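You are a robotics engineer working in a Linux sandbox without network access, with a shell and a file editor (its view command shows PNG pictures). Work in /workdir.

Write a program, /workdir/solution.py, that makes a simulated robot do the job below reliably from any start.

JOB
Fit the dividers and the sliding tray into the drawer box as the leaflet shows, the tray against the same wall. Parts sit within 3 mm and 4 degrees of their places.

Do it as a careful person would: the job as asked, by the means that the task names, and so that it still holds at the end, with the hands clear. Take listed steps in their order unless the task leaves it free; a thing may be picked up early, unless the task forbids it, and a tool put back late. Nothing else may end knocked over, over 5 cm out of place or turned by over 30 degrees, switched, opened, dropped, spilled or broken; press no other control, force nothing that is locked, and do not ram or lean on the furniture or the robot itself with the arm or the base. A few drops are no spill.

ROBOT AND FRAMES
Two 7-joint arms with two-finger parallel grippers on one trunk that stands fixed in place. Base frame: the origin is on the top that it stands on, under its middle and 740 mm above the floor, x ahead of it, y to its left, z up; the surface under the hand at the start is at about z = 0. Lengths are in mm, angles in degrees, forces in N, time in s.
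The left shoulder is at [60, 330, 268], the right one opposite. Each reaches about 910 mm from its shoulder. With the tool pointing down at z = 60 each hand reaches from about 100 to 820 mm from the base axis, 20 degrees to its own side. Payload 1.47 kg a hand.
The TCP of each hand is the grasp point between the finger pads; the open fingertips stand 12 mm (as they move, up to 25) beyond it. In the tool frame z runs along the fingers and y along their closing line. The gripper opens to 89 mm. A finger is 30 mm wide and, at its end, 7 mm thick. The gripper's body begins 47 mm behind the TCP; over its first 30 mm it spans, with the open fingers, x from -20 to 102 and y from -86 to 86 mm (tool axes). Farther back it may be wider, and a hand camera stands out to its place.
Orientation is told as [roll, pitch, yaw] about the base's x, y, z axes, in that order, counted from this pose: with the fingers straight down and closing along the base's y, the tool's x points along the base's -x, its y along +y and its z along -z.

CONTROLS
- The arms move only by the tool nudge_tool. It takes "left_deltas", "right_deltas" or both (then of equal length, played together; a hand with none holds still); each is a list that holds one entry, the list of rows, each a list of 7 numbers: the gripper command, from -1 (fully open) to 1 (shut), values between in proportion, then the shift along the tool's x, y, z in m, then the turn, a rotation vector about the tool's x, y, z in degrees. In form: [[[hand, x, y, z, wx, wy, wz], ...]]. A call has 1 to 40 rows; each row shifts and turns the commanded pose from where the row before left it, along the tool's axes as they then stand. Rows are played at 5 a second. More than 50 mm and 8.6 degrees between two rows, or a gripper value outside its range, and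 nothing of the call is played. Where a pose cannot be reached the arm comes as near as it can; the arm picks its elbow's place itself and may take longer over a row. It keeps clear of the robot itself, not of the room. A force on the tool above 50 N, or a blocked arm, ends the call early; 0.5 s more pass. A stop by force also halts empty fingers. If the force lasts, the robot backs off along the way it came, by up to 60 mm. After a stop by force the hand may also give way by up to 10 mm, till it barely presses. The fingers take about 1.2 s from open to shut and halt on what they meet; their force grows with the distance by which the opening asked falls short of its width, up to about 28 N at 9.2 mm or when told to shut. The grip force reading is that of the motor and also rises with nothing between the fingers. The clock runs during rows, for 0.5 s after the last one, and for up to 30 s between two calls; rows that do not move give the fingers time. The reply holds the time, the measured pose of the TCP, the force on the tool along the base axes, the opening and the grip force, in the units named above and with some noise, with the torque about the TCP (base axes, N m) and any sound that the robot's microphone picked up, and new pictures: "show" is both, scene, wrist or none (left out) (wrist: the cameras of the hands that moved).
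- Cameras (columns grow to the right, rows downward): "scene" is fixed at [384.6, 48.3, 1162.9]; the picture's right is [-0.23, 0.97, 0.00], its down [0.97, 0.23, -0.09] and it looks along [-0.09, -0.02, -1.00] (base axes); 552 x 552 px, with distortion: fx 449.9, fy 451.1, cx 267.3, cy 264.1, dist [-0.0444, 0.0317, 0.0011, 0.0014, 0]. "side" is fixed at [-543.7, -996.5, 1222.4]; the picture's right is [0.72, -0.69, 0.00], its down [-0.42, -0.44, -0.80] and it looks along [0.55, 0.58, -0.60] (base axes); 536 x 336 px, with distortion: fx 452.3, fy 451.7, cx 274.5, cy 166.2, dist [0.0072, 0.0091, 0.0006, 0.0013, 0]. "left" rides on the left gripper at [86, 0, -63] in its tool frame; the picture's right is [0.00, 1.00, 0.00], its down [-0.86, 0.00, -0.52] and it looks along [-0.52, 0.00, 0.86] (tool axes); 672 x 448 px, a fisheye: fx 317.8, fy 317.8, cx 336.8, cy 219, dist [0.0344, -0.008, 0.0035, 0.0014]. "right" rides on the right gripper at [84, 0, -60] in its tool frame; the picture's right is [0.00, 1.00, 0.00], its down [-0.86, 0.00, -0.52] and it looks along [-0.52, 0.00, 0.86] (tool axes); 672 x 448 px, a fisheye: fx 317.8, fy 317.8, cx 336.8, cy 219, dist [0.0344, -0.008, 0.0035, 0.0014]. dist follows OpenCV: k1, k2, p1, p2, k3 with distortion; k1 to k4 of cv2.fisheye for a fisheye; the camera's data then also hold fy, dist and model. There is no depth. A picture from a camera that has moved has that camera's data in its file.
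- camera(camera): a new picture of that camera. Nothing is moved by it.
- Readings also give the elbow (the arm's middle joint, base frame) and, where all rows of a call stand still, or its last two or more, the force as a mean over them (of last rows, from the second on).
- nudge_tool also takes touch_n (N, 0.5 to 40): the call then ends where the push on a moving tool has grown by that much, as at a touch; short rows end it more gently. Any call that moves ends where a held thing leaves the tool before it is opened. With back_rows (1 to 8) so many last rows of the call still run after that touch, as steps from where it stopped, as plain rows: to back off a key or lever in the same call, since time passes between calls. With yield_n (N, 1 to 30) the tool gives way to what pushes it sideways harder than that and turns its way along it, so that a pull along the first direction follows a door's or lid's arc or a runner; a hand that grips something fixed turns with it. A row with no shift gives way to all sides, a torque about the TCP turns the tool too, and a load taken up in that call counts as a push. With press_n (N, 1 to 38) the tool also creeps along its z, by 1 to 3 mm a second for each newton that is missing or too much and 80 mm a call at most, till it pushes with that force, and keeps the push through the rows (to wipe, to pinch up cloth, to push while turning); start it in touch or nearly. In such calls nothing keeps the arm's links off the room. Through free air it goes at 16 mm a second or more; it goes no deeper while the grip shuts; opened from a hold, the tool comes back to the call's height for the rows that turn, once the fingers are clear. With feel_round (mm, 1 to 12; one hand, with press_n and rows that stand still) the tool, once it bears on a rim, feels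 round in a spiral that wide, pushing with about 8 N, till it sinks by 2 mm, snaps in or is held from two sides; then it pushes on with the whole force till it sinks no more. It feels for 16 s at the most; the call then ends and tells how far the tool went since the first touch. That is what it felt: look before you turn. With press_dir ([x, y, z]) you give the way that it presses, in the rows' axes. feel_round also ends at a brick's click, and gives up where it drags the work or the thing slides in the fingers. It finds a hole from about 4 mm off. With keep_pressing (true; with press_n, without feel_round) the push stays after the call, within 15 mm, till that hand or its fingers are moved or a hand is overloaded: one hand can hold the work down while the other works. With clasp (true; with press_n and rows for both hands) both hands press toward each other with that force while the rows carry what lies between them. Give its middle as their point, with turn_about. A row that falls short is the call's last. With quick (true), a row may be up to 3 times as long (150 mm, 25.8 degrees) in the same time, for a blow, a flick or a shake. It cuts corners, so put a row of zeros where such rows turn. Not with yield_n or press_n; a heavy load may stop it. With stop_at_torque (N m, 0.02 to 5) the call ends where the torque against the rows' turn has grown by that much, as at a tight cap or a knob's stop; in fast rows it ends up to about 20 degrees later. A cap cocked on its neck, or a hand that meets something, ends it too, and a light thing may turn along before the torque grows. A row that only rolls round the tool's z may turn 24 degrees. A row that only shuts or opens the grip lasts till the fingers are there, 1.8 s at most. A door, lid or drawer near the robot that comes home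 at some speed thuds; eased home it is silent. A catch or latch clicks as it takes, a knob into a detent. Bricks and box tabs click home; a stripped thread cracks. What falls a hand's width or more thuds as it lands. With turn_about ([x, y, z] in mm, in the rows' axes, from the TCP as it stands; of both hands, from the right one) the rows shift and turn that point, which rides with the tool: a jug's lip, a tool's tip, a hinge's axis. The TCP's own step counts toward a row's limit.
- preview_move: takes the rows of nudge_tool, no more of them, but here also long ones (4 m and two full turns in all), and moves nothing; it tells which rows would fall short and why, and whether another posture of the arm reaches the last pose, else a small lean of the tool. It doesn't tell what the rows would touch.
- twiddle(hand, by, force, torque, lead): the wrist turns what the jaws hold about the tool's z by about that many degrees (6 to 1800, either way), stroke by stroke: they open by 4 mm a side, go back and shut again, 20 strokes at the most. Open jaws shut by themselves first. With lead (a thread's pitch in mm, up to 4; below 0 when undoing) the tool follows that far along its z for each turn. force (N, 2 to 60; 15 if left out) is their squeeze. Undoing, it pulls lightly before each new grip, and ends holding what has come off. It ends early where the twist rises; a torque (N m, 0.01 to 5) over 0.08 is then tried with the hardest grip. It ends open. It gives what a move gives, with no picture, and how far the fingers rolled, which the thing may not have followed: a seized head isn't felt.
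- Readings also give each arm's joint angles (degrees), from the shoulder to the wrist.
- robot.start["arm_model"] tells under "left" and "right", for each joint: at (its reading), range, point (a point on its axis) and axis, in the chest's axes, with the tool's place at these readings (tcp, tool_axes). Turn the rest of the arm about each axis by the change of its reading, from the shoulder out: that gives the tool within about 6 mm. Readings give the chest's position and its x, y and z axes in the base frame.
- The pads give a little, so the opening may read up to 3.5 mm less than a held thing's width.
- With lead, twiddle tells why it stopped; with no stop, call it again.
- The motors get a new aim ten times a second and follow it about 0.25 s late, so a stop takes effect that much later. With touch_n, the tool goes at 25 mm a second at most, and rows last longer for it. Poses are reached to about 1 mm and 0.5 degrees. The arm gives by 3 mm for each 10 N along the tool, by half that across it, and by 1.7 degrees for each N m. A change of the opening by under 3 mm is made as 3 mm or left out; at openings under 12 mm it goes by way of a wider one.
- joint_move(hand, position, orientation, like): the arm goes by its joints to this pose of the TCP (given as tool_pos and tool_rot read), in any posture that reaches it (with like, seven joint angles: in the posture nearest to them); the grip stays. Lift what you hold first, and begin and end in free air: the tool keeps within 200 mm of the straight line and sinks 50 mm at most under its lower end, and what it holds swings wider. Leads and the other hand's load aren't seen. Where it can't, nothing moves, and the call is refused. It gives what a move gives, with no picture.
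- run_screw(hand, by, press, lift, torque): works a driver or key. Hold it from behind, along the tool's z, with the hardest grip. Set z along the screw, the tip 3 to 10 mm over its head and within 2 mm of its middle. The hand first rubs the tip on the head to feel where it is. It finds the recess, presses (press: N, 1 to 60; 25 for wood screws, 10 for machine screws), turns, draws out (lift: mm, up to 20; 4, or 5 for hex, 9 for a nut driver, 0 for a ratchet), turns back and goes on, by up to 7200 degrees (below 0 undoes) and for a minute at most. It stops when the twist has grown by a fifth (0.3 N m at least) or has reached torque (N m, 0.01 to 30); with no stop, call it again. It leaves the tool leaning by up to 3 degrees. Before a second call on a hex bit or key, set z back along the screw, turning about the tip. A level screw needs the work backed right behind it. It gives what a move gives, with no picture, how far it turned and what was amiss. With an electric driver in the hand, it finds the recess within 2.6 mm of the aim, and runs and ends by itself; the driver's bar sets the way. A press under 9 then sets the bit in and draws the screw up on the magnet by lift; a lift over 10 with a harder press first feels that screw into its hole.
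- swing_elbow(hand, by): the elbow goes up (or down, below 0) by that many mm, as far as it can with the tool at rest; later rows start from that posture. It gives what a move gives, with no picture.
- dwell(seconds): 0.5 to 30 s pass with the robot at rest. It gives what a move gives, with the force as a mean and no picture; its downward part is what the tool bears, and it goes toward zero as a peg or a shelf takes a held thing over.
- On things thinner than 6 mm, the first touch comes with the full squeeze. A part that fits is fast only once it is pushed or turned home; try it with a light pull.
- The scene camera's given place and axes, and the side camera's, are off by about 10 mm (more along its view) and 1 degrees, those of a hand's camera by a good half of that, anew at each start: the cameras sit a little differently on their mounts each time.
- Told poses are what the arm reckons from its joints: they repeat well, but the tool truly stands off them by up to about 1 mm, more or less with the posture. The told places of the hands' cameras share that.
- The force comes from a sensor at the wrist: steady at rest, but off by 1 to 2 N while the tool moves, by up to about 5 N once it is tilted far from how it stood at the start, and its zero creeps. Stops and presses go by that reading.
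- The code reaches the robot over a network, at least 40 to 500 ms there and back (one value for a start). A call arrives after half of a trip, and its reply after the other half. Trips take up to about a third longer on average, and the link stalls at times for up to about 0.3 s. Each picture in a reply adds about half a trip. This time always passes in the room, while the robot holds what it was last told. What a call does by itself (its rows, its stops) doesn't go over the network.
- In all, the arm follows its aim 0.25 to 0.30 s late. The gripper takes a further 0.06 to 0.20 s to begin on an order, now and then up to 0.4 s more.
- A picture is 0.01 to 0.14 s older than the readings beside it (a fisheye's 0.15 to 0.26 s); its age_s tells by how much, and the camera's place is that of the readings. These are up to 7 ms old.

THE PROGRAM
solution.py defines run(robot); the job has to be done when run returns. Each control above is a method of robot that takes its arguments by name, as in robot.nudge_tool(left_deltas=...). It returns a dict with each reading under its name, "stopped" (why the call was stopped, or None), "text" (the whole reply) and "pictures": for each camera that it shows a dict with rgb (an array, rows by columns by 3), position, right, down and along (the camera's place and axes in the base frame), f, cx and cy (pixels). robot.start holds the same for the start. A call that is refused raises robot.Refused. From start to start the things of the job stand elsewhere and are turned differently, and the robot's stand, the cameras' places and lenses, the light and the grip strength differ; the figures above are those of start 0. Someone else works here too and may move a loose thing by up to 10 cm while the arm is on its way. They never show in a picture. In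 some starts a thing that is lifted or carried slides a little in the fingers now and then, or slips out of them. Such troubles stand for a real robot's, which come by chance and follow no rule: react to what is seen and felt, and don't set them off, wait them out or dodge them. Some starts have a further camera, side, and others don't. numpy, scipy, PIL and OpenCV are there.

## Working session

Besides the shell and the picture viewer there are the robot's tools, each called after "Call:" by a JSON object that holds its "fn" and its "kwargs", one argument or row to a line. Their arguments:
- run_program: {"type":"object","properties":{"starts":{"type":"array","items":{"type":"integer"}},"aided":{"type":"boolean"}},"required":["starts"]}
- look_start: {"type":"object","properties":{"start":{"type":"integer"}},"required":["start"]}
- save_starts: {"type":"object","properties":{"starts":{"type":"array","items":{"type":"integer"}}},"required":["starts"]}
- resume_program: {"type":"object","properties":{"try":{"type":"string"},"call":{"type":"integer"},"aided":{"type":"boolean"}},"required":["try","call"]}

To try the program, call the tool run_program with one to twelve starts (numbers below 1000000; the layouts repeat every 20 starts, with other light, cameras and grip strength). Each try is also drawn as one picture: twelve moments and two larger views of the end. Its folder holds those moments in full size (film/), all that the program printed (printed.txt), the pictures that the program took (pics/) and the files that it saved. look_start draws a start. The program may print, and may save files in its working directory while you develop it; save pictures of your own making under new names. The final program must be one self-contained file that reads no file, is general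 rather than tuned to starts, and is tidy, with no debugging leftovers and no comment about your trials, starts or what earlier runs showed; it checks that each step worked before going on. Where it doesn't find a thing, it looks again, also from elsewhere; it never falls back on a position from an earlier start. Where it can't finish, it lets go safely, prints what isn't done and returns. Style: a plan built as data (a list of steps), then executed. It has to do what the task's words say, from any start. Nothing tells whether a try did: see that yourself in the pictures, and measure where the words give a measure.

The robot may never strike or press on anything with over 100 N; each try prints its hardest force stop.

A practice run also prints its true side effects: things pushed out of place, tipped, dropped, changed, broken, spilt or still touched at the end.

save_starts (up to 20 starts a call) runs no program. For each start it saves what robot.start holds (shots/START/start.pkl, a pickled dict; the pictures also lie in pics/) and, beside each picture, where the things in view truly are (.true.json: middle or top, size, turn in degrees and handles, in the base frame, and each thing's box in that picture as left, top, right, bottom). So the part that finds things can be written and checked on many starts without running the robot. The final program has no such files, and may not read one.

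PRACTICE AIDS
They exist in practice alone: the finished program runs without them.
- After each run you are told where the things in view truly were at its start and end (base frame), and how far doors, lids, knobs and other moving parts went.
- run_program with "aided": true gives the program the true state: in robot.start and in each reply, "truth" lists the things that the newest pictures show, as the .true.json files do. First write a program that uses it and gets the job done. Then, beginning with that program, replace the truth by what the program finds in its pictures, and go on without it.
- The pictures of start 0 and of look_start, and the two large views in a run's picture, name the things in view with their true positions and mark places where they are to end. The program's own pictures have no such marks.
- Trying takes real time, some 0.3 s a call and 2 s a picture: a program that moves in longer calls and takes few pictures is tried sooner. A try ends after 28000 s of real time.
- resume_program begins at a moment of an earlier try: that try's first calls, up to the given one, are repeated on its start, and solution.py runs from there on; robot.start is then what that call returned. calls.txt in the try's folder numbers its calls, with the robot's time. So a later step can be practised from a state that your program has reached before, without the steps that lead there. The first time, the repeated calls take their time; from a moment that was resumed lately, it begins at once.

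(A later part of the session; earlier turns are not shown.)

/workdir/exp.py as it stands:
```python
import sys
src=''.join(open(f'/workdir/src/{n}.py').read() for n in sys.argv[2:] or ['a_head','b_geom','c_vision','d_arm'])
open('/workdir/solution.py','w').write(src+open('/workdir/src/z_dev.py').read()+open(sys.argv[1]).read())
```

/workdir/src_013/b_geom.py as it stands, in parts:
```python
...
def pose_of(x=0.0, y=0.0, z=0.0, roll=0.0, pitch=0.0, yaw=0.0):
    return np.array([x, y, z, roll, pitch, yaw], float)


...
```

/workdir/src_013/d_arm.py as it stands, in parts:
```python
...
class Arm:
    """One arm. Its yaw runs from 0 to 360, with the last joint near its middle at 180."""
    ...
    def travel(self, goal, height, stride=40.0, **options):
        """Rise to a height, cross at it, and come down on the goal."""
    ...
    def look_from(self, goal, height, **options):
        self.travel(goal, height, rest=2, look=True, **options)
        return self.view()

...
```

Call:
{"fn": "run_program", "kwargs": {
  "starts": [130,131,132,133,134,135,136,137,138,139,140,141],
  "aided": true
}}

```text
start 130: the program crashed; ended at 252 s after 100 calls; force stops 1, the hardest at 50 N; side effects: tea drawer is still touched; tea long2 is still touched; picture: runs/014_start130/film.png
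truly, at the start (base frame, mm): long divider middle [371.0, 243.0, 35.0], turned 0.0 degrees; long divider middle [371.0, 351.0, 35.0], turned 0.0 degrees; cross divider middle [371.0, 171.0, 35.0], turned 0.0 degrees; cross divider middle [371.0, 207.0, 35.0], turned 0.0 degrees; cross divider middle [371.0, 279.0, 35.0], turned 0.0 degrees; cross divider middle [371.0, 315.0, 35.0], turned 0.0 degrees; sliding tray middle [371.0, -271.0, 30.0], turned -90.0 degrees; tray divider middle [301.0, -364.0, 27.0], turned 0.0 degrees; tray divider middle [441.0, -364.0, 27.0], turned 0.0 degrees; tray divider middle [371.0, -404.0, 27.0], turned 0.0 degrees; drawer box middle [371.0, -26.0, 62.0], turned -90.0 degrees; drawer kit board middle [371.0, -26.0, 13.0], turned -90.0 degrees; carton leaflet middle [676.0, 145.0, 133.0], turned 90.0 degrees
truly, at the end (base frame, mm): long divider middle [300.0, 209.0, 43.0], turned -89.0 degrees; long divider middle [436.0, 348.0, 120.0], turned 1.0 degrees; cross divider middle [325.0, 406.0, 35.0], turned 1.0 degrees; cross divider middle [324.0, 442.0, 35.0], turned 1.0 degrees; cross divider middle [323.0, 514.0, 35.0], turned 1.0 degrees; cross divider middle [322.0, 551.0, 35.0], turned 1.0 degrees; sliding tray middle [336.0, -36.0, 30.0], turned -89.0 degrees; tray divider middle [268.0, -130.0, 27.0], turned 1.0 degrees; tray divider middle [408.0, -127.0, 27.0], turned 1.0 degrees; tray divider middle [340.0, -168.0, 27.0], turned 1.0 degrees; drawer box middle [330.0, 211.0, 62.0], turned -89.0 degrees; drawer kit board middle [330.0, 210.0, 13.0], turned -89.0 degrees; carton leaflet middle [676.0, 145.0, 133.0], turned 90.0 degrees; drawer leaflet middle [659.0, -362.0, 133.0], turned -89.0 degrees
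mode 2
the long divider does not go down
Traceback (most recent call last):
  File "solution.py", line 841, in run
    try: job.fit(step)
         ~~~~~~~^^^^^^
  File "solution.py", line 704, in fit
    self.sink(arm, step)
    ~~~~~~~~~^^^^^^^^^^^
  File "solution.py", line 653, in sink
    raise Trouble(f"the {step.part.name} does not go down")
<run_path>.Trouble: the long divider does not go down

During handling of the above exception, another exception occurred:

Traceback (most recent call last):
  File "solution.py", line 844, in run
    print(t); job.put_back(job.busy)
              ~~~~~~~~~~~~^^^^^^^^^^
  File "solution.py", line 688, in put_back
    arm.travel(arm.origin + pose_of(z=40), arm.origin[2] + RIM + 20, stride=30)
    ~~~~~~~~~~^^^^^^^^^^^^^^^^^^^^^^^^^^^^^^^^^^^^^^^^^^^^^^^^^^^^^^^^^^^^^^^^^
  File "solution.py", line 435, in travel
    self.move(goal, stride=stride, **options)
    ~~~~~~~~~^^^^^^^^^^^^^^^^^^^^^^^^^^^^^^^^
  File "solution.py", line 398, in move
    raise Trouble(f"the {self.name} hand was stopped")
<run_path>.Trouble: the left hand was stopped

start 131: the program ran to its end; ended at 262 s after 108 calls; force stops 0; side effects: none; picture: runs/014_start131/film.png
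truly, at the start (base frame, mm): long divider middle [371.0, 293.0, 35.0], turned 0.0 degrees; long divider middle [371.0, 401.0, 35.0], turned 0.0 degrees; cross divider middle [371.0, 221.0, 35.0], turned 0.0 degrees; cross divider middle [371.0, 257.0, 35.0], turned 0.0 degrees; cross divider middle [371.0, 329.0, 35.0], turned 0.0 degrees; cross divider middle [371.0, 365.0, 35.0], turned 0.0 degrees; sliding tray middle [371.0, -221.0, 30.0], turned -90.0 degrees; tray divider middle [301.0, -314.0, 27.0], turned 0.0 degrees; tray divider middle [441.0, -314.0, 27.0], turned 0.0 degrees; tray divider middle [371.0, -354.0, 27.0], turned 0.0 degrees; drawer box middle [371.0, 24.0, 62.0], turned -90.0 degrees; drawer kit board middle [371.0, 24.0, 13.0], turned -90.0 degrees; drawer leaflet middle [652.0, -325.0, 133.0], turned -92.0 degrees
truly, at the end (base frame, mm): long divider middle [361.0, 205.0, 32.0], turned 0.0 degrees; long divider middle [382.0, 244.0, 76.0], turned -52.0 degrees; cross divider middle [371.0, 223.0, 35.0], turned 0.0 degrees; cross divider middle [371.0, 257.0, 35.0], turned 0.0 degrees; cross divider middle [382.0, 196.0, 41.0], turned 0.0 degrees; cross divider middle [371.0, 365.0, 35.0], turned 0.0 degrees; sliding tray middle [368.0, -199.0, 30.0], turned -90.0 degrees; tray divider middle [301.0, -314.0, 27.0], turned 0.0 degrees; tray divider middle [442.0, -314.0, 27.0], turned 0.0 degrees; tray divider middle [371.0, -354.0, 27.0], turned 0.0 degrees; drawer box middle [371.0, 24.0, 62.0], turned -90.0 degrees; drawer kit board middle [371.0, 24.0, 13.0], turned -90.0 degrees; carton leaflet middle [676.0, 195.0, 133.0], turned 90.0 degrees; drawer leaflet middle [652.0, -325.0, 133.0], turned -92.0 degrees
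mode 0

start 132: the program ran to its end; ended at 357 s after 157 calls; force stops 0; side effects: none; picture: runs/014_start132/film.png
truly, at the start (base frame, mm): long divider middle [371.0, 243.0, 35.0], turned 0.0 degrees; long divider middle [371.0, 351.0, 35.0], turned 0.0 degrees; cross divider middle [371.0, 171.0, 35.0], turned 0.0 degrees; cross divider middle [371.0, 207.0, 35.0], turned 0.0 degrees; cross divider middle [371.0, 279.0, 35.0], turned 0.0 degrees; cross divider middle [371.0, 315.0, 35.0], turned 0.0 degrees; sliding tray middle [371.0, -271.0, 30.0], turned -90.0 degrees; tray divider middle [301.0, -364.0, 27.0], turned 0.0 degrees; tray divider middle [441.0, -364.0, 27.0], turned 0.0 degrees; tray divider middle [371.0, -404.0, 27.0], turned 0.0 degrees; drawer box middle [371.0, -26.0, 62.0], turned -90.0 degrees; drawer kit board middle [371.0, -26.0, 13.0], turned -90.0 degrees; carton leaflet middle [676.0, 145.0, 133.0], turned 90.0 degrees; drawer leaflet middle [643.0, -344.0, 133.0], turned -90.0 degrees
truly, at the end (base frame, mm): long divider middle [341.0, -26.0, 43.0], turned -90.0 degrees; long divider middle [355.0, 370.0, 28.0], turned -14.0 degrees; cross divider middle [382.0, -110.0, 43.0], turned 0.0 degrees; cross divider middle [381.0, 132.0, 49.0], turned 0.0 degrees; cross divider middle [381.0, 2.0, 43.0], turned 0.0 degrees; cross divider middle [371.0, 314.0, 35.0], turned 0.0 degrees; sliding tray middle [380.0, 31.0, 83.0], turned -90.0 degrees; tray divider middle [301.0, -364.0, 27.0], turned 0.0 degrees; tray divider middle [441.0, -364.0, 27.0], turned 0.0 degrees; tray divider middle [371.0, -404.0, 27.0], turned 0.0 degrees; drawer box middle [372.0, -26.0, 62.0], turned -90.0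 degrees; drawer kit board middle [371.0, -26.0, 13.0], turned -90.0 degrees; carton leaflet middle [676.0, 145.0, 133.0], turned 90.0 degrees
mode 1

start 133: the program ran to its end; ended at 324 s after 145 calls; force stops 0; side effects: none; picture: runs/014_start133/film.png
truly, at the start (base frame, mm): long divider middle [371.0, 293.0, 35.0], turned 0.0 degrees; long divider middle [371.0, 401.0, 35.0], turned 0.0 degrees; cross divider middle [371.0, 221.0, 35.0], turned 0.0 degrees; cross divider middle [371.0, 257.0, 35.0], turned 0.0 degrees; cross divider middle [371.0, 329.0, 35.0], turned 0.0 degrees; cross divider middle [371.0, 365.0, 35.0], turned 0.0 degrees; sliding tray middle [371.0, -221.0, 30.0], turned -90.0 degrees; tray divider middle [301.0, -314.0, 27.0], turned 0.0 degrees; tray divider middle [441.0, -314.0, 27.0], turned 0.0 degrees; tray divider middle [371.0, -354.0, 27.0], turned 0.0 degrees; drawer box middle [371.0, 24.0, 62.0], turned -90.0 degrees; drawer kit board middle [371.0, 24.0, 13.0], turned -90.0 degrees; drawer leaflet middle [648.0, -315.0, 133.0], turned -91.0 degrees
truly, at the end (base frame, mm): long divider middle [421.0, 23.0, 43.0], turned -90.0 degrees; long divider middle [371.0, 401.0, 35.0], turned 0.0 degrees; cross divider middle [381.0, -60.0, 43.0], turned 0.0 degrees; cross divider middle [381.0, 51.0, 43.0], turned 0.0 degrees; cross divider middle [371.0, 329.0, 35.0], turned 0.0 degrees; cross divider middle [371.0, 365.0, 35.0], turned 0.0 degrees; sliding tray middle [398.0, 97.0, 104.0], turned -90.0 degrees; tray divider middle [301.0, -314.0, 27.0], turned 0.0 degrees; tray divider middle [441.0, -314.0, 27.0], turned 0.0 degrees; tray divider middle [371.0, -354.0, 27.0],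 turned 0.0 degrees; drawer box middle [371.0, 23.0, 62.0], turned -90.0 degrees; drawer kit board middle [371.0, 24.0, 13.0], turned -90.0 degrees; carton leaflet middle [676.0, 195.0, 133.0], turned 90.0 degrees
mode 1

start 134: the program ran to its end; ended at 610 s after 275 calls; force stops 0; side effects: none; picture: runs/014_start134/film.png
truly, at the start (base frame, mm): long divider middle [371.0, 293.0, 35.0], turned 0.0 degrees; long divider middle [371.0, 401.0, 35.0], turned 0.0 degrees; cross divider middle [371.0, 221.0, 35.0], turned 0.0 degrees; cross divider middle [371.0, 257.0, 35.0], turned 0.0 degrees; cross divider middle [371.0, 329.0, 35.0], turned 0.0 degrees; cross divider middle [371.0, 365.0, 35.0], turned 0.0 degrees; sliding tray middle [371.0, -221.0, 30.0], turned -90.0 degrees; tray divider middle [301.0, -314.0, 27.0], turned 0.0 degrees; tray divider middle [441.0, -314.0, 27.0], turned 0.0 degrees; tray divider middle [371.0, -354.0, 27.0], turned 0.0 degrees; drawer box middle [371.0, 24.0, 62.0], turned -90.0 degrees; drawer kit board middle [371.0, 24.0, 13.0], turned -90.0 degrees; carton leaflet middle [676.0, 195.0, 133.0], turned 90.0 degrees; drawer leaflet middle [644.0, -305.0, 133.0], turned -89.0 degrees
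truly, at the end (base frame, mm): long divider middle [341.0, 24.0, 43.0], turned -90.0 degrees; long divider middle [421.0, 24.0, 43.0], turned -90.0 degrees; cross divider middle [381.0, -61.0, 43.0], turned 0.0 degrees; cross divider middle [381.0, -5.0, 43.0], turned 0.0 degrees; cross divider middle [381.0, 51.0, 43.0], turned 0.0 degrees; cross divider middle [381.0, 107.0, 43.0], turned 0.0 degrees; sliding tray middle [382.0, 111.0, 83.0], turned -90.0 degrees; tray divider middle [361.0, -201.0, 15.0], turned -35.0 degrees; tray divider middle [382.0, 111.0, 85.0], turned 90.0 degrees; tray divider middle [440.0, 112.0, 85.0], turned 90.0 degrees; drawer box middle [371.0, 24.0, 62.0], turned -90.0 degrees; drawer kit board middle [371.0, 24.0, 13.0], turned -90.0 degrees; carton leaflet middle [676.0, 195.0, 133.0], turned 90.0 degrees
mode 2

start 135: the program ran to its end; ended at 251 s after 109 calls; force stops 0; side effects: none; picture: runs/014_start135/film.png
truly, at the start (base frame, mm): long divider middle [371.0, 393.0, 35.0], turned 0.0 degrees; long divider middle [371.0, 501.0, 35.0], turned 0.0 degrees; cross divider middle [371.0, 321.0, 35.0], turned 0.0 degrees; cross divider middle [371.0, 357.0, 35.0], turned 0.0 degrees; cross divider middle [371.0, 429.0, 35.0], turned 0.0 degrees; cross divider middle [371.0, 465.0, 35.0], turned 0.0 degrees; sliding tray middle [371.0, -121.0, 30.0], turned -90.0 degrees; tray divider middle [301.0, -214.0, 27.0], turned 0.0 degrees; tray divider middle [441.0, -214.0, 27.0], turned 0.0 degrees; tray divider middle [371.0, -254.0, 27.0], turned 0.0 degrees; carton leaflet middle [676.0, 295.0, 133.0], turned 90.0 degrees; drawer box middle [371.0, 124.0, 62.0], turned -90.0 degrees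; drawer leaflet middle [652.0, -172.0, 133.0], turned -93.0 degrees; drawer kit board middle [371.0, 124.0, 13.0], turned -90.0 degrees
truly, at the end (base frame, mm): long divider middle [365.0, 350.0, 48.0], turned 0.0 degrees; long divider middle [366.0, 200.0, 72.0], turned -26.0 degrees; cross divider middle [371.0, 321.0, 35.0], turned 0.0 degrees; cross divider middle [371.0, 359.0, 35.0], turned 0.0 degrees; cross divider middle [371.0, 429.0, 35.0], turned 0.0 degrees; cross divider middle [371.0, 465.0, 35.0], turned 0.0 degrees; sliding tray middle [383.0, 28.0, 72.0], turned -52.0 degrees; tray divider middle [347.0, 18.0, 43.0], turned 0.0 degrees; tray divider middle [441.0, -214.0, 27.0], turned 0.0 degrees; tray divider middle [371.0, -254.0, 27.0], turned 0.0 degrees; drawer box middle [371.0, 124.0, 62.0], turned -90.0 degrees; drawer kit board middle [371.0, 124.0, 13.0], turned -90.0 degrees; carton leaflet middle [676.0, 295.0, 133.0], turned 90.0 degrees
mode 0

start 136: the program ran to its end; ended at 504 s after 260 calls; force stops 0; side effects: none; picture: runs/014_start136/film.png
truly, at the start (base frame, mm): long divider middle [371.0, 293.0, 35.0], turned 0.0 degrees; long divider middle [371.0, 401.0, 35.0], turned 0.0 degrees; cross divider middle [371.0, 221.0, 35.0], turned 0.0 degrees; cross divider middle [371.0, 257.0, 35.0], turned 0.0 degrees; cross divider middle [371.0, 329.0, 35.0], turned 0.0 degrees; cross divider middle [371.0, 365.0, 35.0], turned 0.0 degrees; sliding tray middle [371.0, -221.0, 30.0], turned -90.0 degrees; tray divider middle [301.0, -314.0, 27.0], turned 0.0 degrees; tray divider middle [441.0, -314.0, 27.0], turned 0.0 degrees; tray divider middle [371.0, -354.0, 27.0], turned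 0.0 degrees; drawer box middle [371.0, 24.0, 62.0], turned -90.0 degrees; drawer kit board middle [371.0, 24.0, 13.0], turned -90.0 degrees; drawer leaflet middle [643.0, -311.0, 133.0], turned -88.0 degrees; carton leaflet middle [676.0, 195.0, 133.0], turned 90.0 degrees
truly, at the end (base frame, mm): long divider middle [341.0, 24.0, 43.0], turned -90.0 degrees; long divider middle [421.0, 24.0, 43.0], turned -90.0 degrees; cross divider middle [381.0, -60.0, 43.0], turned 0.0 degrees; cross divider middle [381.0, -4.0, 43.0], turned 0.0 degrees; cross divider middle [381.0, 52.0, 43.0], turned 0.0 degrees; cross divider middle [381.0, 108.0, 43.0], turned 0.0 degrees; sliding tray middle [381.0, 112.0, 83.0], turned -90.0 degrees; tray divider middle [379.0, 36.0, 114.0], turned 87.0 degrees; tray divider middle [355.0, -46.0, 80.0], turned 65.0 degrees; tray divider middle [439.0, 112.0, 85.0], turned 90.0 degrees; drawer box middle [371.0, 24.0, 62.0], turned -90.0 degrees; drawer kit board middle [371.0, 24.0, 13.0], turned -90.0 degrees; carton leaflet middle [676.0, 195.0, 133.0], turned 90.0 degrees
mode 2

start 137: the program ran to its end; ended at 277 s after 107 calls; force stops 0; side effects: none; picture: runs/014_start137/film.png
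truly, at the start (base frame, mm): long divider middle [371.0, 193.0, 35.0], turned 0.0 degrees; long divider middle [371.0, 301.0, 35.0], turned 0.0 degrees; cross divider middle [371.0, 121.0, 35.0], turned 0.0 degrees; cross divider middle [371.0, 157.0, 35.0], turned 0.0 degrees; cross divider middle [371.0, 229.0, 35.0], turned 0.0 degrees; cross divider middle [371.0, 265.0, 35.0], turned 0.0 degrees; sliding tray middle [327.0, -317.0, 30.0], turned 91.0 degrees; tray divider middle [301.0, -414.0, 27.0], turned 0.0 degrees; tray divider middle [441.0, -414.0, 27.0], turned 0.0 degrees; tray divider middle [371.0, -454.0, 27.0], turned 0.0 degrees; drawer box middle [371.0, -76.0, 62.0], turned -90.0 degrees; drawer kit board middle [371.0, -76.0, 13.0], turned -90.0 degrees; carton leaflet middle [676.0, 95.0, 133.0], turned 90.0 degrees
truly, at the end (base frame, mm): long divider middle [351.0, 176.0, 49.0], turned -3.0 degrees; long divider middle [400.0, -76.0, 23.0], turned -65.0 degrees; cross divider middle [370.0, 121.0, 35.0], turned 0.0 degrees; cross divider middle [371.0, 158.0, 35.0], turned 0.0 degrees; cross divider middle [371.0, 229.0, 35.0], turned 0.0 degrees; cross divider middle [371.0, 265.0, 35.0], turned 0.0 degrees; sliding tray middle [318.0, -290.0, 37.0], turned 92.0 degrees; tray divider middle [300.0, -414.0, 27.0], turned 0.0 degrees; tray divider middle [441.0, -414.0, 27.0], turned 0.0 degrees; tray divider middle [371.0, -454.0, 27.0], turned 0.0 degrees; drawer box middle [371.0, -76.0, 62.0], turned -90.0 degrees; drawer kit board middle [371.0, -76.0, 13.0], turned -90.0 degrees; carton leaflet middle [676.0, 95.0, 133.0], turned 90.0 degrees; drawer leaflet middle [643.0, -359.0, 133.0], turned -89.0 degrees
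mode 0

start 138: the program ran to its end; ended at 376 s after 175 calls; force stops 0; side effects: none; picture: runs/014_start138/film.png
truly, at the start (base frame, mm): long divider middle [371.0, 293.0, 35.0], turned 0.0 degrees; long divider middle [371.0, 401.0, 35.0], turned 0.0 degrees; cross divider middle [371.0, 221.0, 35.0], turned 0.0 degrees; cross divider middle [371.0, 257.0, 35.0], turned 0.0 degrees; cross divider middle [371.0, 329.0, 35.0], turned 0.0 degrees; cross divider middle [371.0, 365.0, 35.0], turned 0.0 degrees; sliding tray middle [371.0, -221.0, 30.0], turned -90.0 degrees; tray divider middle [301.0, -314.0, 27.0], turned 0.0 degrees; tray divider middle [441.0, -314.0, 27.0], turned 0.0 degrees; tray divider middle [371.0, -354.0, 27.0], turned 0.0 degrees; drawer box middle [371.0, 24.0, 62.0], turned -90.0 degrees; drawer kit board middle [371.0, 24.0, 13.0], turned -90.0 degrees; carton leaflet middle [676.0, 195.0, 133.0], turned 90.0 degrees; drawer leaflet middle [643.0, -303.0, 133.0], turned -90.0 degrees
truly, at the end (base frame, mm): long divider middle [342.0, 24.0, 43.0], turned -90.0 degrees; long divider middle [422.0, 24.0, 43.0], turned -90.0 degrees; cross divider middle [382.0, -60.0, 43.0], turned 0.0 degrees; cross divider middle [384.0, 90.0, 79.0], turned 2.0 degrees; cross divider middle [371.0, 329.0, 35.0], turned 0.0 degrees; cross divider middle [371.0, 365.0, 35.0], turned 0.0 degrees; sliding tray middle [384.0, 94.0, 100.0], turned -89.0 degrees; tray divider middle [301.0, -314.0, 27.0], turned 0.0 degrees; tray divider middle [441.0, -314.0, 27.0], turned 0.0 degrees; tray divider middle [371.0, -354.0, 27.0], turned 0.0 degrees; drawer box middle [372.0, 24.0, 62.0], turned -90.0 degrees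; drawer kit board middle [371.0, 24.0, 13.0], turned -90.0 degrees; carton leaflet middle [676.0, 195.0, 133.0], turned 90.0 degrees
mode 1

start 139: the program ran to its end; ended at 566 s after 265 calls; force stops 0; side effects: none; picture: runs/014_start139/film.png
truly, at the start (base frame, mm): long divider middle [371.0, 293.0, 35.0], turned 0.0 degrees; long divider middle [371.0, 401.0, 35.0], turned 0.0 degrees; cross divider middle [371.0, 221.0, 35.0], turned 0.0 degrees; cross divider middle [371.0, 257.0, 35.0], turned 0.0 degrees; cross divider middle [371.0, 329.0, 35.0], turned 0.0 degrees; cross divider middle [371.0, 365.0, 35.0], turned 0.0 degrees; sliding tray middle [371.0, -221.0, 30.0], turned -90.0 degrees; tray divider middle [301.0, -314.0, 27.0], turned 0.0 degrees; tray divider middle [441.0, -314.0, 27.0], turned 0.0 degrees; tray divider middle [371.0, -354.0, 27.0], turned 0.0 degrees; drawer box middle [371.0, 24.0, 62.0], turned -90.0 degrees; drawer kit board middle [371.0, 24.0, 13.0], turned -90.0 degrees; drawer leaflet middle [653.0, -284.0, 133.0], turned -89.0 degrees; carton leaflet middle [676.0, 195.0, 133.0], turned 90.0 degrees
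truly, at the end (base frame, mm): long divider middle [340.0, 24.0, 43.0], turned -90.0 degrees; long divider middle [420.0, 24.0, 43.0], turned -90.0 degrees; cross divider middle [380.0, -61.0, 43.0], turned 0.0 degrees; cross divider middle [380.0, -5.0, 43.0], turned 0.0 degrees; cross divider middle [380.0, 52.0, 43.0], turned 0.0 degrees; cross divider middle [380.0, 108.0, 43.0], turned 0.0 degrees; sliding tray middle [379.0, 111.0, 83.0], turned -90.0 degrees; tray divider middle [316.0, 5.0, 79.0], turned 76.0 degrees; tray divider middle [381.0, 14.0, 67.0], turned -90.0 degrees; tray divider middle [437.0, 111.0, 85.0], turned 90.0 degrees; drawer box middle [370.0, 24.0, 62.0], turned -90.0 degrees; drawer kit board middle [371.0, 24.0, 13.0], turned -90.0 degrees; carton leaflet middle [676.0, 195.0, 133.0], turned 90.0 degrees
mode 2

start 140: the program ran to its end; ended at 526 s after 263 calls; force stops 0; side effects: none; picture: runs/014_start140/film.png
truly, at the start (base frame, mm): long divider middle [371.0, 393.0, 35.0], turned 0.0 degrees; long divider middle [371.0, 501.0, 35.0], turned 0.0 degrees; cross divider middle [371.0, 321.0, 35.0], turned 0.0 degrees; cross divider middle [371.0, 357.0, 35.0], turned 0.0 degrees; cross divider middle [371.0, 429.0, 35.0], turned 0.0 degrees; cross divider middle [371.0, 465.0, 35.0], turned 0.0 degrees; sliding tray middle [371.0, -121.0, 30.0], turned -90.0 degrees; tray divider middle [301.0, -214.0, 27.0], turned 0.0 degrees; tray divider middle [441.0, -214.0, 27.0], turned 0.0 degrees; tray divider middle [371.0, -254.0, 27.0], turned 0.0 degrees; drawer box middle [371.0, 124.0, 62.0], turned -90.0 degrees; drawer leaflet middle [639.0, -222.0, 133.0], turned -91.0 degrees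; drawer kit board middle [371.0, 124.0, 13.0], turned -90.0 degrees; carton leaflet middle [676.0, 295.0, 133.0], turned 90.0 degrees; label feeder middle [834.0, -55.0, 38.0], turned 90.0 degrees
truly, at the end (base frame, mm): long divider middle [342.0, 124.0, 43.0], turned -90.0 degrees; long divider middle [422.0, 124.0, 43.0], turned -90.0 degrees; cross divider middle [381.0, 40.0, 43.0], turned 0.0 degrees; cross divider middle [382.0, 96.0, 43.0], turned 0.0 degrees; cross divider middle [382.0, 152.0, 43.0], turned 0.0 degrees; cross divider middle [382.0, 208.0, 43.0], turned 0.0 degrees; sliding tray middle [384.0, 212.0, 83.0], turned -90.0 degrees; tray divider middle [384.0, 213.0, 106.0], turned 90.0 degrees; tray divider middle [442.0, 212.0, 85.0], turned 90.0 degrees; tray divider middle [371.0, -254.0, 27.0], turned 0.0 degrees; drawer box middle [372.0, 124.0, 62.0], turned -90.0 degrees; drawer kit board middle [371.0, 124.0, 13.0], turned -90.0 degrees; carton leaflet middle [676.0, 295.0, 133.0], turned 90.0 degrees
mode 2

start 141: the program ran to its end; ended at 350 s after 159 calls; force stops 0; side effects: none; picture: runs/014_start141/film.png
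truly, at the start (base frame, mm): long divider middle [371.0, 293.0, 35.0], turned 0.0 degrees; long divider middle [371.0, 401.0, 35.0], turned 0.0 degrees; cross divider middle [371.0, 221.0, 35.0], turned 0.0 degrees; cross divider middle [371.0, 257.0, 35.0], turned 0.0 degrees; cross divider middle [371.0, 329.0, 35.0], turned 0.0 degrees; cross divider middle [371.0, 365.0, 35.0], turned 0.0 degrees; sliding tray middle [371.0, -221.0, 30.0], turned -90.0 degrees; tray divider middle [301.0, -314.0, 27.0], turned 0.0 degrees; tray divider middle [441.0, -314.0, 27.0], turned 0.0 degrees; tray divider middle [371.0, -354.0, 27.0], turned 0.0 degrees; drawer box middle [371.0, 24.0, 62.0], turned -90.0 degrees; drawer kit board middle [371.0, 24.0, 13.0], turned -90.0 degrees; carton leaflet middle [676.0, 195.0, 133.0], turned 90.0 degrees; drawer leaflet middle [654.0, -298.0, 133.0], turned -91.0 degrees
truly, at the end (base frame, mm): long divider middle [342.0, 24.0, 43.0], turned -90.0 degrees; long divider middle [421.0, 24.0, 43.0], turned -90.0 degrees; cross divider middle [382.0, -60.0, 43.0], turned 0.0 degrees; cross divider middle [381.0, 190.0, 33.0], turned 0.0 degrees; cross divider middle [381.0, 52.0, 43.0], turned 0.0 degrees; cross divider middle [371.0, 365.0, 35.0], turned 0.0 degrees; sliding tray middle [374.0, -240.0, 30.0], turned 88.0 degrees; tray divider middle [301.0, -314.0, 27.0], turned 0.0 degrees; tray divider middle [441.0, -314.0, 27.0], turned 0.0 degrees; tray divider middle [371.0, -354.0, 27.0], turned 0.0 degrees; drawer box middle [372.0, 24.0, 62.0], turned -90.0 degrees; drawer kit board middle [371.0, 24.0, 13.0], turned -90.0 degrees; drawer leaflet middle [654.0, -298.0, 133.0], turned -91.0 degrees; carton leaflet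 middle [676.0, 195.0, 133.0], turned 90.0 degrees
mode 1
```

```bash
cd /workdir && sed -n '/=== step\|calibrated/,$p' runs/014_start130/log.txt | grep -v "^    " | sed -n '/^held/,$p' | cut -c1-185 | sed 's/stopped in row/SIR/' | tail -52
```

```text
probe [ 0.41  0.8  -0.2 ] [-0.02  0.06  0.11]
probe [ 0.41  0.8  -0.2 ] [-0.02  0.06  0.11]
probe [ 0.41  0.8  -0.2 ] [-0.02  0.06  0.11]
  . l [422.79 -26.65 149.2    0.07  -0.05  90.41] err [-0.09 -0.25 -0.1   0.03 -0.05 -0.01] f [-0.6 -0.3 -0.4] [0.04 0.02 0.08] gap 6.00 t 186.70  
probe [-0.1  0.5  0.2] [ 0.01 -0.02  0.09]
probe [-0.1  0.5  0.2] [ 0.01 -0.02  0.09]
probe [-0.1  0.5  0.2] [ 0.01 -0.02  0.09]
  . l [422.74 -26.78 147.6    0.09  -0.07  90.41] err [ 0.06  0.08  0.4   0.01 -0.03  0.09] f [-0.9  0.  -0.4] [0.04 0.02 0.11] gap 6.00 t 188.20  
probe [0.21 0.8  0.2 ] [-0.01 -0.01  0.12]
probe [0.21 0.8  0.2 ] [-0.01 -0.01  0.12]
probe [0.21 0.8  0.2 ] [-0.01 -0.01  0.12]
  . l [422.77 -26.74 146.     0.09  -0.09  90.45] err [ 0.23 -0.46  0.7   0.01  0.39  0.05] f [-1.   0.5  1.4] [-0.08  0.02  0.23] gap 6.00 t 189.80  
probe [0.7 0.9 2. ] [-0.02  0.13  0.24]
STIR 2.40 -4.90
  . l [422.89 -26.97 146.35   0.1    0.11  90.48] err [ 0.41 -0.93 -0.25 -0.1   0.19 -0.48] f [ 0.1 -2.5 -0.5] [-0.08 -0.01 -0.03] gap 6.00 t 194.50  
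probe [-2.3  -0.2   0.09] [ 0.01 -0.01 -0.02]
probe [-2.3  -0.2   0.09] [ 0.01 -0.01 -0.02]
  . l [423.09 -27.43 144.4    0.05   0.2   90.24] err [ 0.41 -0.37  0.8  -0.05  0.4  -0.24] f [ 0.1 -2.6  1.6] [-0.2  -0.03 -0.03] gap 6.00 t 196.10  
probe [-2.42 -0.2   2.17] [-0.01  0.11 -0.02]
STIR 2.40 -6.40
  . l [423.3  -27.62 144.8    0.02   0.4   90.12] err [-0.4  -0.18 -0.2  -0.22 -0.   -0.12] f [ 0.2 -2.5 -0.3] [-0.2  -0.02 -0.08] gap 6.00 t 200.80  
probe [-2.3  -0.3   0.28] [ 0.    0.11 -0.07]
probe [-2.3  -0.3   0.28] [ 0.    0.11 -0.07]
  . l [423.1  -27.71  64.6   -0.09   0.4   90.06] err [ 0.3   0.11 76.   -0.11 -0.1  -0.06] f [-0.1 -1.3 -0.6] [-0.03 -0.01 -0.01] gap 6.00 t 202.20  SIR 4 (left hand): the f
sunk 73.00
  . l [423.4 -27.6 139.   -0.2   0.3  90. ] err [ 0.1 -0.1  1.3 -0.1 -0.1  0. ] f [-0.3 -2.8  0.6] [ 0.1  -0.01  0.01] gap 6.00 t 203.20  
  . l [423.45 -27.65 139.65  -0.25   0.25  90.  ] err [-0.45  0.05 -0.35  0.25 -0.05  0.2 ] f [ 0.1 -2.6 -0.4] [-0.07 -0.01 -0.03] gap 6.00 t 207.90  
  . l [423.23 -27.62  64.6   -0.12   0.23  90.1 ] err [ 0.07 -0.48 73.8   0.23 -0.23  0.2 ] f [ 0.2 -1.3 -0.6] [-0.04 -0.02 -0.05] gap 6.00 t 209.10  SIR 3 (left hand): the f
sunk 70.80
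  . l [423.3 -28.1 136.8   0.1   0.   90.3] err [ 0.3  0.3  1.  -0.1  0.3  0. ] f [-0.5 -2.2  2. ] [-0.09 -0.02 -0.03] gap 6.00 t 210.10  
  . l [423.45 -27.95 137.3    0.05   0.15  90.3 ] err [-0.55 -0.05 -0.3  -0.05  0.05 -0.1 ] f [ 0.1 -2.7 -0.4] [-0.1  -0.03 -0.07] gap 6.00 t 214.80  
  . l [423.18 -27.98  64.6    0.03   0.17  90.25] err [ 0.82 -0.72 67.5  -0.12  0.33  0.05] f [ 0.6 -3.6 -0.5] [-0.08 -0.03 -0.12] gap 6.00 t 216.40  SIR 4 (left hand): the f
sunk 64.50
  . l [424.  -28.7 130.5  -0.1   0.5  90.3] err [-0.9 -0.2  1.  -0.1 -0.3 -0.3] f [ 0.3 -5.  -0.1] [-0.08 -0.02 -0.08] gap 6.00 t 217.30  
  . l [423.55 -28.8  131.    -0.15   0.35  90.15] err [-0.55 -0.    0.4  -0.05 -0.05 -0.25] f [ 0.6 -4.8 -0.4] [-0.11 -0.03 -0.13] gap 6.00 t 222.10  
  . l [423.27 -28.8   64.6   -0.18   0.32  90.03] err [ 0.03  1.6  45.1   0.08  0.08 -0.03] f [-1.4  0.4  1.6] [-0.25  0.01 -0.17] gap 6.00 t 224.30  SIR 8 (left hand): the f
sunk 42.10
  . l [423.3 -27.2 108.1  -0.1   0.4  90. ] err [ 0.1 -0.1  1.6  0.  -0.1 -0.1] f [-1.3  1.1  2.6] [-0.18  0.   -0.19] gap 6.00 t 225.30  
  . l [423.35 -27.25 108.9   -0.1    0.35  89.95] err [-0.45  0.15  0.8  -0.1  -0.15  0.15] f [-0.5  0.7  3.1] [-0.13 -0.03 -0.1 ] gap 6.00 t 230.00  
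  . l [423.12 -27.18  64.6   -0.15   0.28  90.02] err [-0.62  0.18 45.2   0.05 -0.08  0.07] f [-0.9  0.4  1.7] [-0.13 -0.01 -0.08] gap 6.00 t 231.20  SIR 2 (left hand): the f
sunk 42.20
  . l [422.5 -27.  108.2  -0.1   0.2  90.1] err [ 0.5 -0.2  1.7  0.1  0.  -0.1] f [-2.3  1.7  3.2] [-0.11  0.04 -0.14] gap 6.00 t 232.20  
  . l [422.75 -27.1  109.05  -0.05   0.2   90.05] err [ 0.45 -0.1   0.85 -0.15 -0.1  -0.15] f [-1.4  1.5  4.8] [-0.08 -0.01 -0.18] gap 6.00 t 236.90  
  . l [422.98 -27.15  64.6   -0.12   0.15  89.98] err [-0.08 -0.05 45.3   0.02 -0.05  0.12] f [-1.   0.3  1.2] [-0.16 -0.02 -0.15] gap 6.00 t 238.20  SIR 3 (left hand): the f
sunk 42.30
  . l [422.9 -27.2 108.3  -0.1   0.1  90.1] err [ 0.   0.   1.6  0.   0.  -0.1] f [-1.3  0.8  2.6] [-0.03  0.01 -0.1 ] gap 6.00 t 239.20  
  . l [422.9  -27.2  109.1   -0.1    0.1   90.05] err [ 0.5   0.    0.8   0.    0.   -0.15] f [-2.   1.3  4.8] [-0.06  0.   -0.22] gap 6.00 t 243.90  
  . l [423.15 -27.2   64.6   -0.1    0.1   89.98] err [ 0.05  0.   45.3   0.    0.1   0.02] f [-0.9 -0.1  1.2] [ 0.   -0.03 -0.12] gap 6.00 t 245.30  SIR 4 (left hand): the f
sunk 42.30
  . l [423.2  -27.2  183.68  -0.1    0.2   90.  ] err [ 0.    0.8  -1.18  0.   -0.3   0.2 ] f [ 0.1  0.7 -0.6] [-0.09  0.04 -0.01] gap 6.00 t 246.70  
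  . l [370.86 350.18 183.68   0.04   0.09 180.04] err [ 0.44 -4.98  3.32  2.36  0.01  1.16] f [  3.  -14.5   3.5] [-1.2  -0.02  0.73] gap 6.50 t 250.00  
  . l [370.86 350.18  99.68   0.04   0.09 180.04] err [ 8.04 -1.58 29.72  0.86  0.51  1.06] f [-0.6 -0.3 -0.8] [-0.01 -0.03 -0.02] gap 6.00 t 251.50  SIR 4 (left hand): the f
```

```bash
cd /workdir && grep -n "TRUE held\|^held\|^close\|=== \|sunk\|pressed\|^host" runs/014_start130/log.txt | cut -c1-170
```

```text
31:close [370.71 241.89  57.     0.     0.   180.01] 1.00 1.00 [-0.3  -0.2   0.    0.    0.    0.05]
35:held [370.71 241.34  57.     0.     0.   180.01] 1.00 0.00 [ 0.   -0.55  0.    0.    0.    0.  ] [ 0.19  1.06 -2.5   0.    0.1   0.11]
38:TRUE held long divider [  0.44  -0.21 -25.1 ] hold [ 0.19  1.06 -2.5   0.    0.1   0.11] -90.00 0
42:host box [381.2  -27.02 103.9    0.     0.     0.07] 0.99 1.00 [ 0.14  0.05 -0.1   0.    0.    0.02]
77:sunk 76.30
81:sunk 50.30
85:sunk -0.00
90:pressed -0.50 True
104:close [370.55 349.88  57.     0.     0.   180.  ] 1.00 1.00 [-0.1   0.01  0.    0.    0.    0.04]
110:held [370.55 349.16  57.     0.     0.   179.98] 0.95 0.00 [ 0.   -0.72  0.    0.    0.   -0.01] [ 0.45  1.14 -2.6   0.   -0.1  -0.02]
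113:TRUE held long divider [ -0.5   -0.11 -24.7 ] hold [ 0.45  1.14 -2.6   0.   -0.1  -0.02] -90.00 0
117:host box [381.37 -27.33 103.69   0.     0.     0.02] 0.94 0.97 [ 0.17 -0.31 -0.31  0.    0.   -0.05]
147:TRUE held long divider [ -0.8  -0.3 -25. ] hold [ 0.45  1.14 -2.6   0.   -0.1  -0.02] -90.00 2
151:host box [381.71 -26.23 103.91   0.     0.     0.22] 1.00 0.97 [ 0.33  1.1  -0.09  0.    0.    0.2 ]
180:sunk 73.00
184:sunk 70.80
188:sunk 64.50
192:sunk 42.10
196:sunk 42.20
200:sunk 42.30
204:sunk 42.30
```

View /workdir/runs/014_start130/film.png

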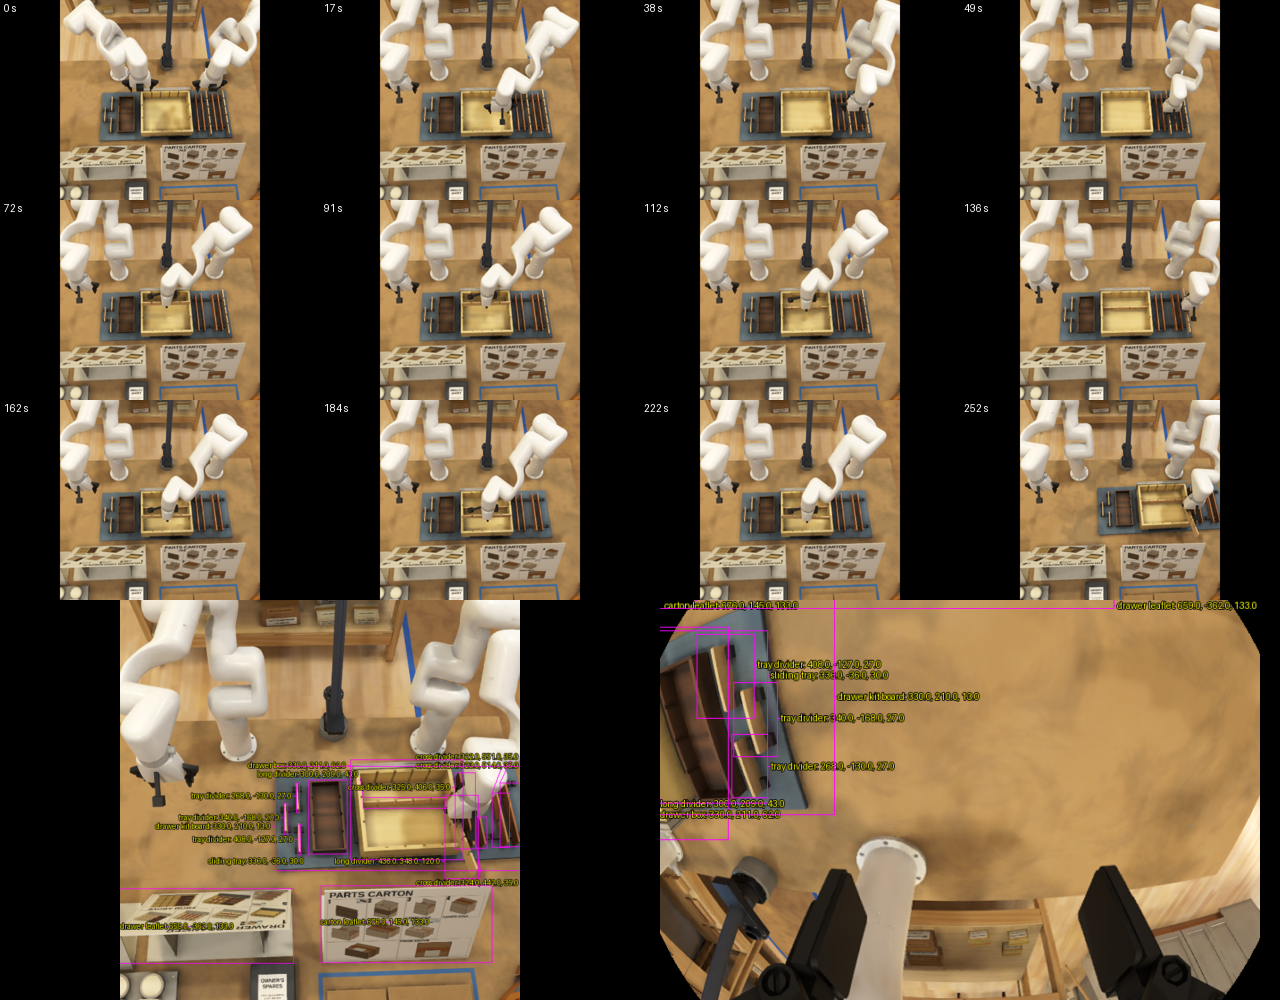

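```bash
cd /workdir && sed -n '117,160p' runs/014_start130/log.txt | uniq | cut -c1-160 | sed 's/stopped in row/SIR/'; ls runs/014_start130/pics | tail -12
```

```text
host box [381.37 -27.33 103.69   0.     0.     0.02] 0.94 0.97 [ 0.17 -0.31 -0.31  0.    0.   -0.05]
  . l [422.52 -27.76 169.6    0.     0.1   90.04] err [ 0.18  0.16 -0.6   0.3  -0.2   0.06] f [ 0.  -0.3 -0.5] [ 0.04 -0.01  0.  ] gap 6.00 t 142.70  
offer [ 0.16 -0.18 -0.6   0.3  -0.2   0.06]
  . l [422.52 -27.76 152.1    0.     0.1   90.04] err [ 0.18 -0.04  0.2  -0.2  -0.1   0.16] f [-0.1 -0.1  0.1] [-0.03 -0.04  0.02] gap 6.00 t 144.50  
  . l [422.61 -27.78 150.6   -0.1    0.05  90.12] err [ 0.29 -0.52  0.5  -0.1   0.25 -0.02] f [-0.7  0.   2.5] [-0.17 -0.02  0.01] gap 6.00 t 146.00  
probe [0.29 0.69 3.  ] [-0.05  0.23  0.01]
STIR 2.40 -0.50
  . l [422.75 -28.04 150.85  -0.15   0.17  90.11] err [-0.65  0.44 -0.75  0.35 -0.27 -0.21] f [-2.3  1.4  0.9] [0.04 0.08 0.  ] gap 6.00 t 150.80  
probe [1.7  2.31 1.39] [-0.02  0.08  0.  ]
STIR 4.00 -1.50
  . l [422.43 -27.82 150.47   0.02   0.04  90.01] err [ 0.07 -0.68 -0.17 -0.02  0.16 -0.11] f [ 0.  -2.7 -0.4] [-0.07 -0.01 -0.01] gap 6.00 t 155.50  
probe [-2.4  -0.    0.09] [-0.   -0.   -0.01]
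  . l [422.46 -28.16 149.     0.01   0.12  89.95] err [ 0.54 -0.04  0.4  -0.11  0.38 -0.05] f [ 0.2 -2.6  1.5] [-0.24 -0.03 -0.02] gap 6.00 t 157.10  
probe [-2.32 -0.21  1.98] [-0.01  0.17 -0.02]
STIR 2.40 -2.20
  . l [422.73 -28.18 149.2   -0.04   0.31  89.93] err [ 0.17 -0.12  0.3   0.04 -0.11 -0.03] f [-0.6  0.2  0.5] [-0.13 -0.02 -0.05] gap 6.00 t 161.80  
probe [0.5 0.6 1. ] [-0.04  0.19 -0.05]
STIR 4.00 -2.10
  . l [422.82 -28.24 149.35  -0.02   0.25  89.91] err [ 0.38  0.24 -0.55  0.02 -0.05 -0.01] f [ 0.2 -1.2 -0.3] [-0.05 -0.03 -0.03] gap 6.00 t 166.60  
probe [-0.9 -0.2  0.2] [-0.01  0.05 -0.03]
  . l [423.01 -28.12 147.4   -0.01   0.23  89.91] err [-0.51 -0.18  0.5  -0.09  0.27  0.19] f [0.4 0.5 1.7] [-0.24 -0.03  0.06] gap 6.00 t 168.10  
probe [ 0.78 -0.41  2.21] [-0.    0.32  0.06]
STIR 2.40 -3.70
  . l [422.75 -28.21 147.65  -0.06   0.36  90.  ] err [-0.05  0.11 -0.05  0.06 -0.06 -0.1 ] f [-0.4 -0.2  0.3] [-0.13 -0.01 -0.03] gap 6.00 t 172.90  
probe [0.1 0.4 0.8] [-0.02  0.17 -0.03]
STIR 4.00 -4.00
  . l [422.73 -28.15 147.62  -0.03   0.33  89.95] err [-0.13  0.25 -0.62  0.03 -0.13 -0.05] f [ 0.  -0.3  0.2] [-0.1   0.01 -0.02] gap 6.00 t 177.60  
probe [-0.  -0.   0.7] [ 0.02  0.14 -0.02]
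SNAG long divider (40.0, 0.0, 90.0)
  . l [422.66 -28.03 181.6   -0.01   0.27  89.93] err [-0.26  0.13 -0.7   0.01 -0.27  0.07] f [ 0.   0.1 -0.8] [-0.01  0.01 -0.01] gap 6.00 t 178.80  
TRUE held long divider [ -0.8  -0.3 -25. ] hold [ 0.45  1.14 -2.6   0.   -0.1  -0.02] -90.00 2
TRUE host sliding tray [371.0, -271.0, 30.0] -90.00
TRUE host drawer box [372.0, -25.0, 62.0] -90.00
  . l [422.54 -81.14 181.6    0.     0.1   90.04] err [ 0.16 -0.06 -0.6   0.   -0.1  -0.14] f [-0.2 -0.1 -0.5] [ 0.01 -0.03  0.  ] gap 6.00 t 180.30 PIC 
host box [381.71 -26.23 103.91   0.     0.     0.22] 1.00 0.97 [ 0.33  1.1  -0.09  0.    0.    0.2 ]
  . l [422.85 -26.52 169.6   -0.     0.1   90.24] err [-0.55  0.32  0.1   0.   -0.2   0.06] f [-0.1 -0.2 -0.6] [ 0.02 -0.01 -0.01] gap 6.00 t 181.80  
offer [ 0.32  0.55  0.1  -0.   -0.2   0.06]
  . l [422.85 -26.52 152.1   -0.     0.1   90.24] err [ 0.05 -0.38  0.6   0.1  -0.4   0.16] f [-0.7 -0.6  0.4] [0.11 0.02 0.08] gap 6.00 t 183.60  
  . l [422.88 -26.71 150.8    0.05  -0.1   90.32] err [-0.18  0.11 -0.2   0.05  0.1   0.18] f [-0.9  0.2 -0.8] [-0.02  0.01  0.1 ] gap 6.00 t 185.10  
probe [ 0.41  0.8  -0.2 ] [-0.02  0.06  0.11]
  . l [422.79 -26.65 149.2    0.07  -0.05  90.41] err [-0.09 -0.25 -0.1   0.03 -0.05 -0.01] f [-0.6 -0.3 -0.4] [0.04 0.02 0.08] gap 6.00 t 186.70  
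probe [-0.1  0.5  0.2] [ 0.01 -0.02  0.09]
062_left.json
062_left.png
064_left.json
064_left.png
066_left.json
066_left.png
072_left.json
072_left.png
076_left.json
076_left.png
093_left.json
093_left.png
```

```bash
cd /workdir && sed -n '76,92p' runs/014_start130/calls.txt | cut -c1-140; cat > ex/e21.py <<'E'
def run(robot):
    r = Arm(robot, "right", -1)
    r.travel(pose_of(330, -330, 260, yaw=180), 300)
    for k, p in enumerate((pose_of(335, -185, 150, yaw=180), pose_of(320, -170, 135, pitch=-20, yaw=180))):
        try: r.look_from(p, 200)
        except Trouble as t: print(t)
        print(r.pose)
    robot.camera(camera="left")
    for t in r.reply["truth"]:
        if "long" in t["name"] or "box" in t["name"]: print(t)
E
python3 exp.py ex/e21.py
```

```text
76 194.5 s nudge_tool
77 196.1 s nudge_tool
78 200.8 s nudge_tool
79 202.2 s nudge_tool
80 203.2 s nudge_tool
81 207.9 s nudge_tool
82 209.1 s nudge_tool
83 210.1 s nudge_tool
84 214.8 s nudge_tool
85 216.4 s nudge_tool
86 217.3 s nudge_tool
87 222.1 s nudge_tool
88 224.3 s nudge_tool
89 225.3 s nudge_tool
90 230.0 s nudge_tool
91 231.2 s nudge_tool
92 232.2 s nudge_tool
```

```bash
cd /workdir && grep -n " 15[0-9].[0-9] s\| 16[0-9].[0-9] s" runs/014_start130/calls.txt
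```

```text
60:60 150.8 s nudge_tool
61:61 155.5 s nudge_tool
62:62 157.1 s nudge_tool
63:63 161.8 s nudge_tool
64:64 166.6 s nudge_tool
65:65 168.1 s nudge_tool
```

Call:
{"fn": "resume_program", "kwargs": {
  "try": "014_start130",
  "call": 62,
  "aided": true
}}

```text
start 130: the program ran to its end; ended at 168 s after 8 calls; force stops 0; side effects: tea long2 is still touched; picture: runs/015_start130/film.png
truly, at the start (base frame, mm): long divider middle [371.0, 243.0, 35.0], turned 0.0 degrees; long divider middle [371.0, 351.0, 35.0], turned 0.0 degrees; cross divider middle [371.0, 171.0, 35.0], turned 0.0 degrees; cross divider middle [371.0, 207.0, 35.0], turned 0.0 degrees; cross divider middle [371.0, 279.0, 35.0], turned 0.0 degrees; cross divider middle [371.0, 315.0, 35.0], turned 0.0 degrees; sliding tray middle [371.0, -271.0, 30.0], turned -90.0 degrees; tray divider middle [301.0, -364.0, 27.0], turned 0.0 degrees; tray divider middle [441.0, -364.0, 27.0], turned 0.0 degrees; tray divider middle [371.0, -404.0, 27.0], turned 0.0 degrees; drawer box middle [371.0, -26.0, 62.0], turned -90.0 degrees; drawer kit board middle [371.0, -26.0, 13.0], turned -90.0 degrees; carton leaflet middle [676.0, 145.0, 133.0], turned 90.0 degrees
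truly, at the end (base frame, mm): long divider middle [342.0, -26.0, 43.0], turned -90.0 degrees; long divider middle [423.0, -29.0, 124.0], turned -90.0 degrees; cross divider middle [371.0, 171.0, 35.0], turned 0.0 degrees; cross divider middle [371.0, 207.0, 35.0], turned 0.0 degrees; cross divider middle [371.0, 279.0, 35.0], turned 0.0 degrees; cross divider middle [371.0, 315.0, 35.0], turned 0.0 degrees; sliding tray middle [371.0, -271.0, 30.0], turned -90.0 degrees; tray divider middle [301.0, -364.0, 27.0], turned 0.0 degrees; tray divider middle [441.0, -364.0, 27.0], turned 0.0 degrees; tray divider middle [371.0, -404.0, 27.0], turned 0.0 degrees; drawer box middle [372.0, -25.0, 62.0], turned -90.0 degrees; drawer kit board middle [371.0, -26.0, 13.0], turned -90.0 degrees; carton leaflet middle [676.0, 145.0, 133.0], turned 90.0 degrees; drawer leaflet middle [659.0, -362.0, 133.0], turned -89.0 degrees
[ 335.4 -184.9  150.7   -0.1   -0.2  179.9]
[ 319.8 -169.6  134.7    0.   -20.   180. ]
{'name': 'long divider', 'centre': [342.0, -26.0, 43.0], 'size': [288.0, 6.0, 45.0], 'yaw': -90.0, 'tilt': 0, 'foot_top_z': [20.0, 65.0]}
{'name': 'long divider', 'centre': [423.0, -29.0, 124.0], 'size': [288.0, 6.0, 45.0], 'yaw': -90.0, 'tilt': 1, 'foot_top_z': [100.0, 149.0]}
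{'name': 'drawer box', 'centre': [372.0, -25.0, 62.0], 'size': [320.0, 283.0, 100.0], 'yaw': -90.0, 'tilt': 0, 'foot_top_z': [12.0, 112.0]}
```

```bash
cd /workdir && ls runs/015_start130/pics | grep png; python3 - <<'E'
import cv2,glob,numpy as np
fs=sorted(glob.glob('runs/015_start130/pics/*right.png'))[-2:]
ims=[cv2.imread(f) for f in fs]
cv2.imwrite('/tmp/a.png',np.hstack([cv2.resize(i[0:330,250:600],None,fx=2,fy=2,interpolation=cv2.INTER_CUBIC) for i in ims]))
E
```

```text
090_right.png
093_right.png
094_left.png
```

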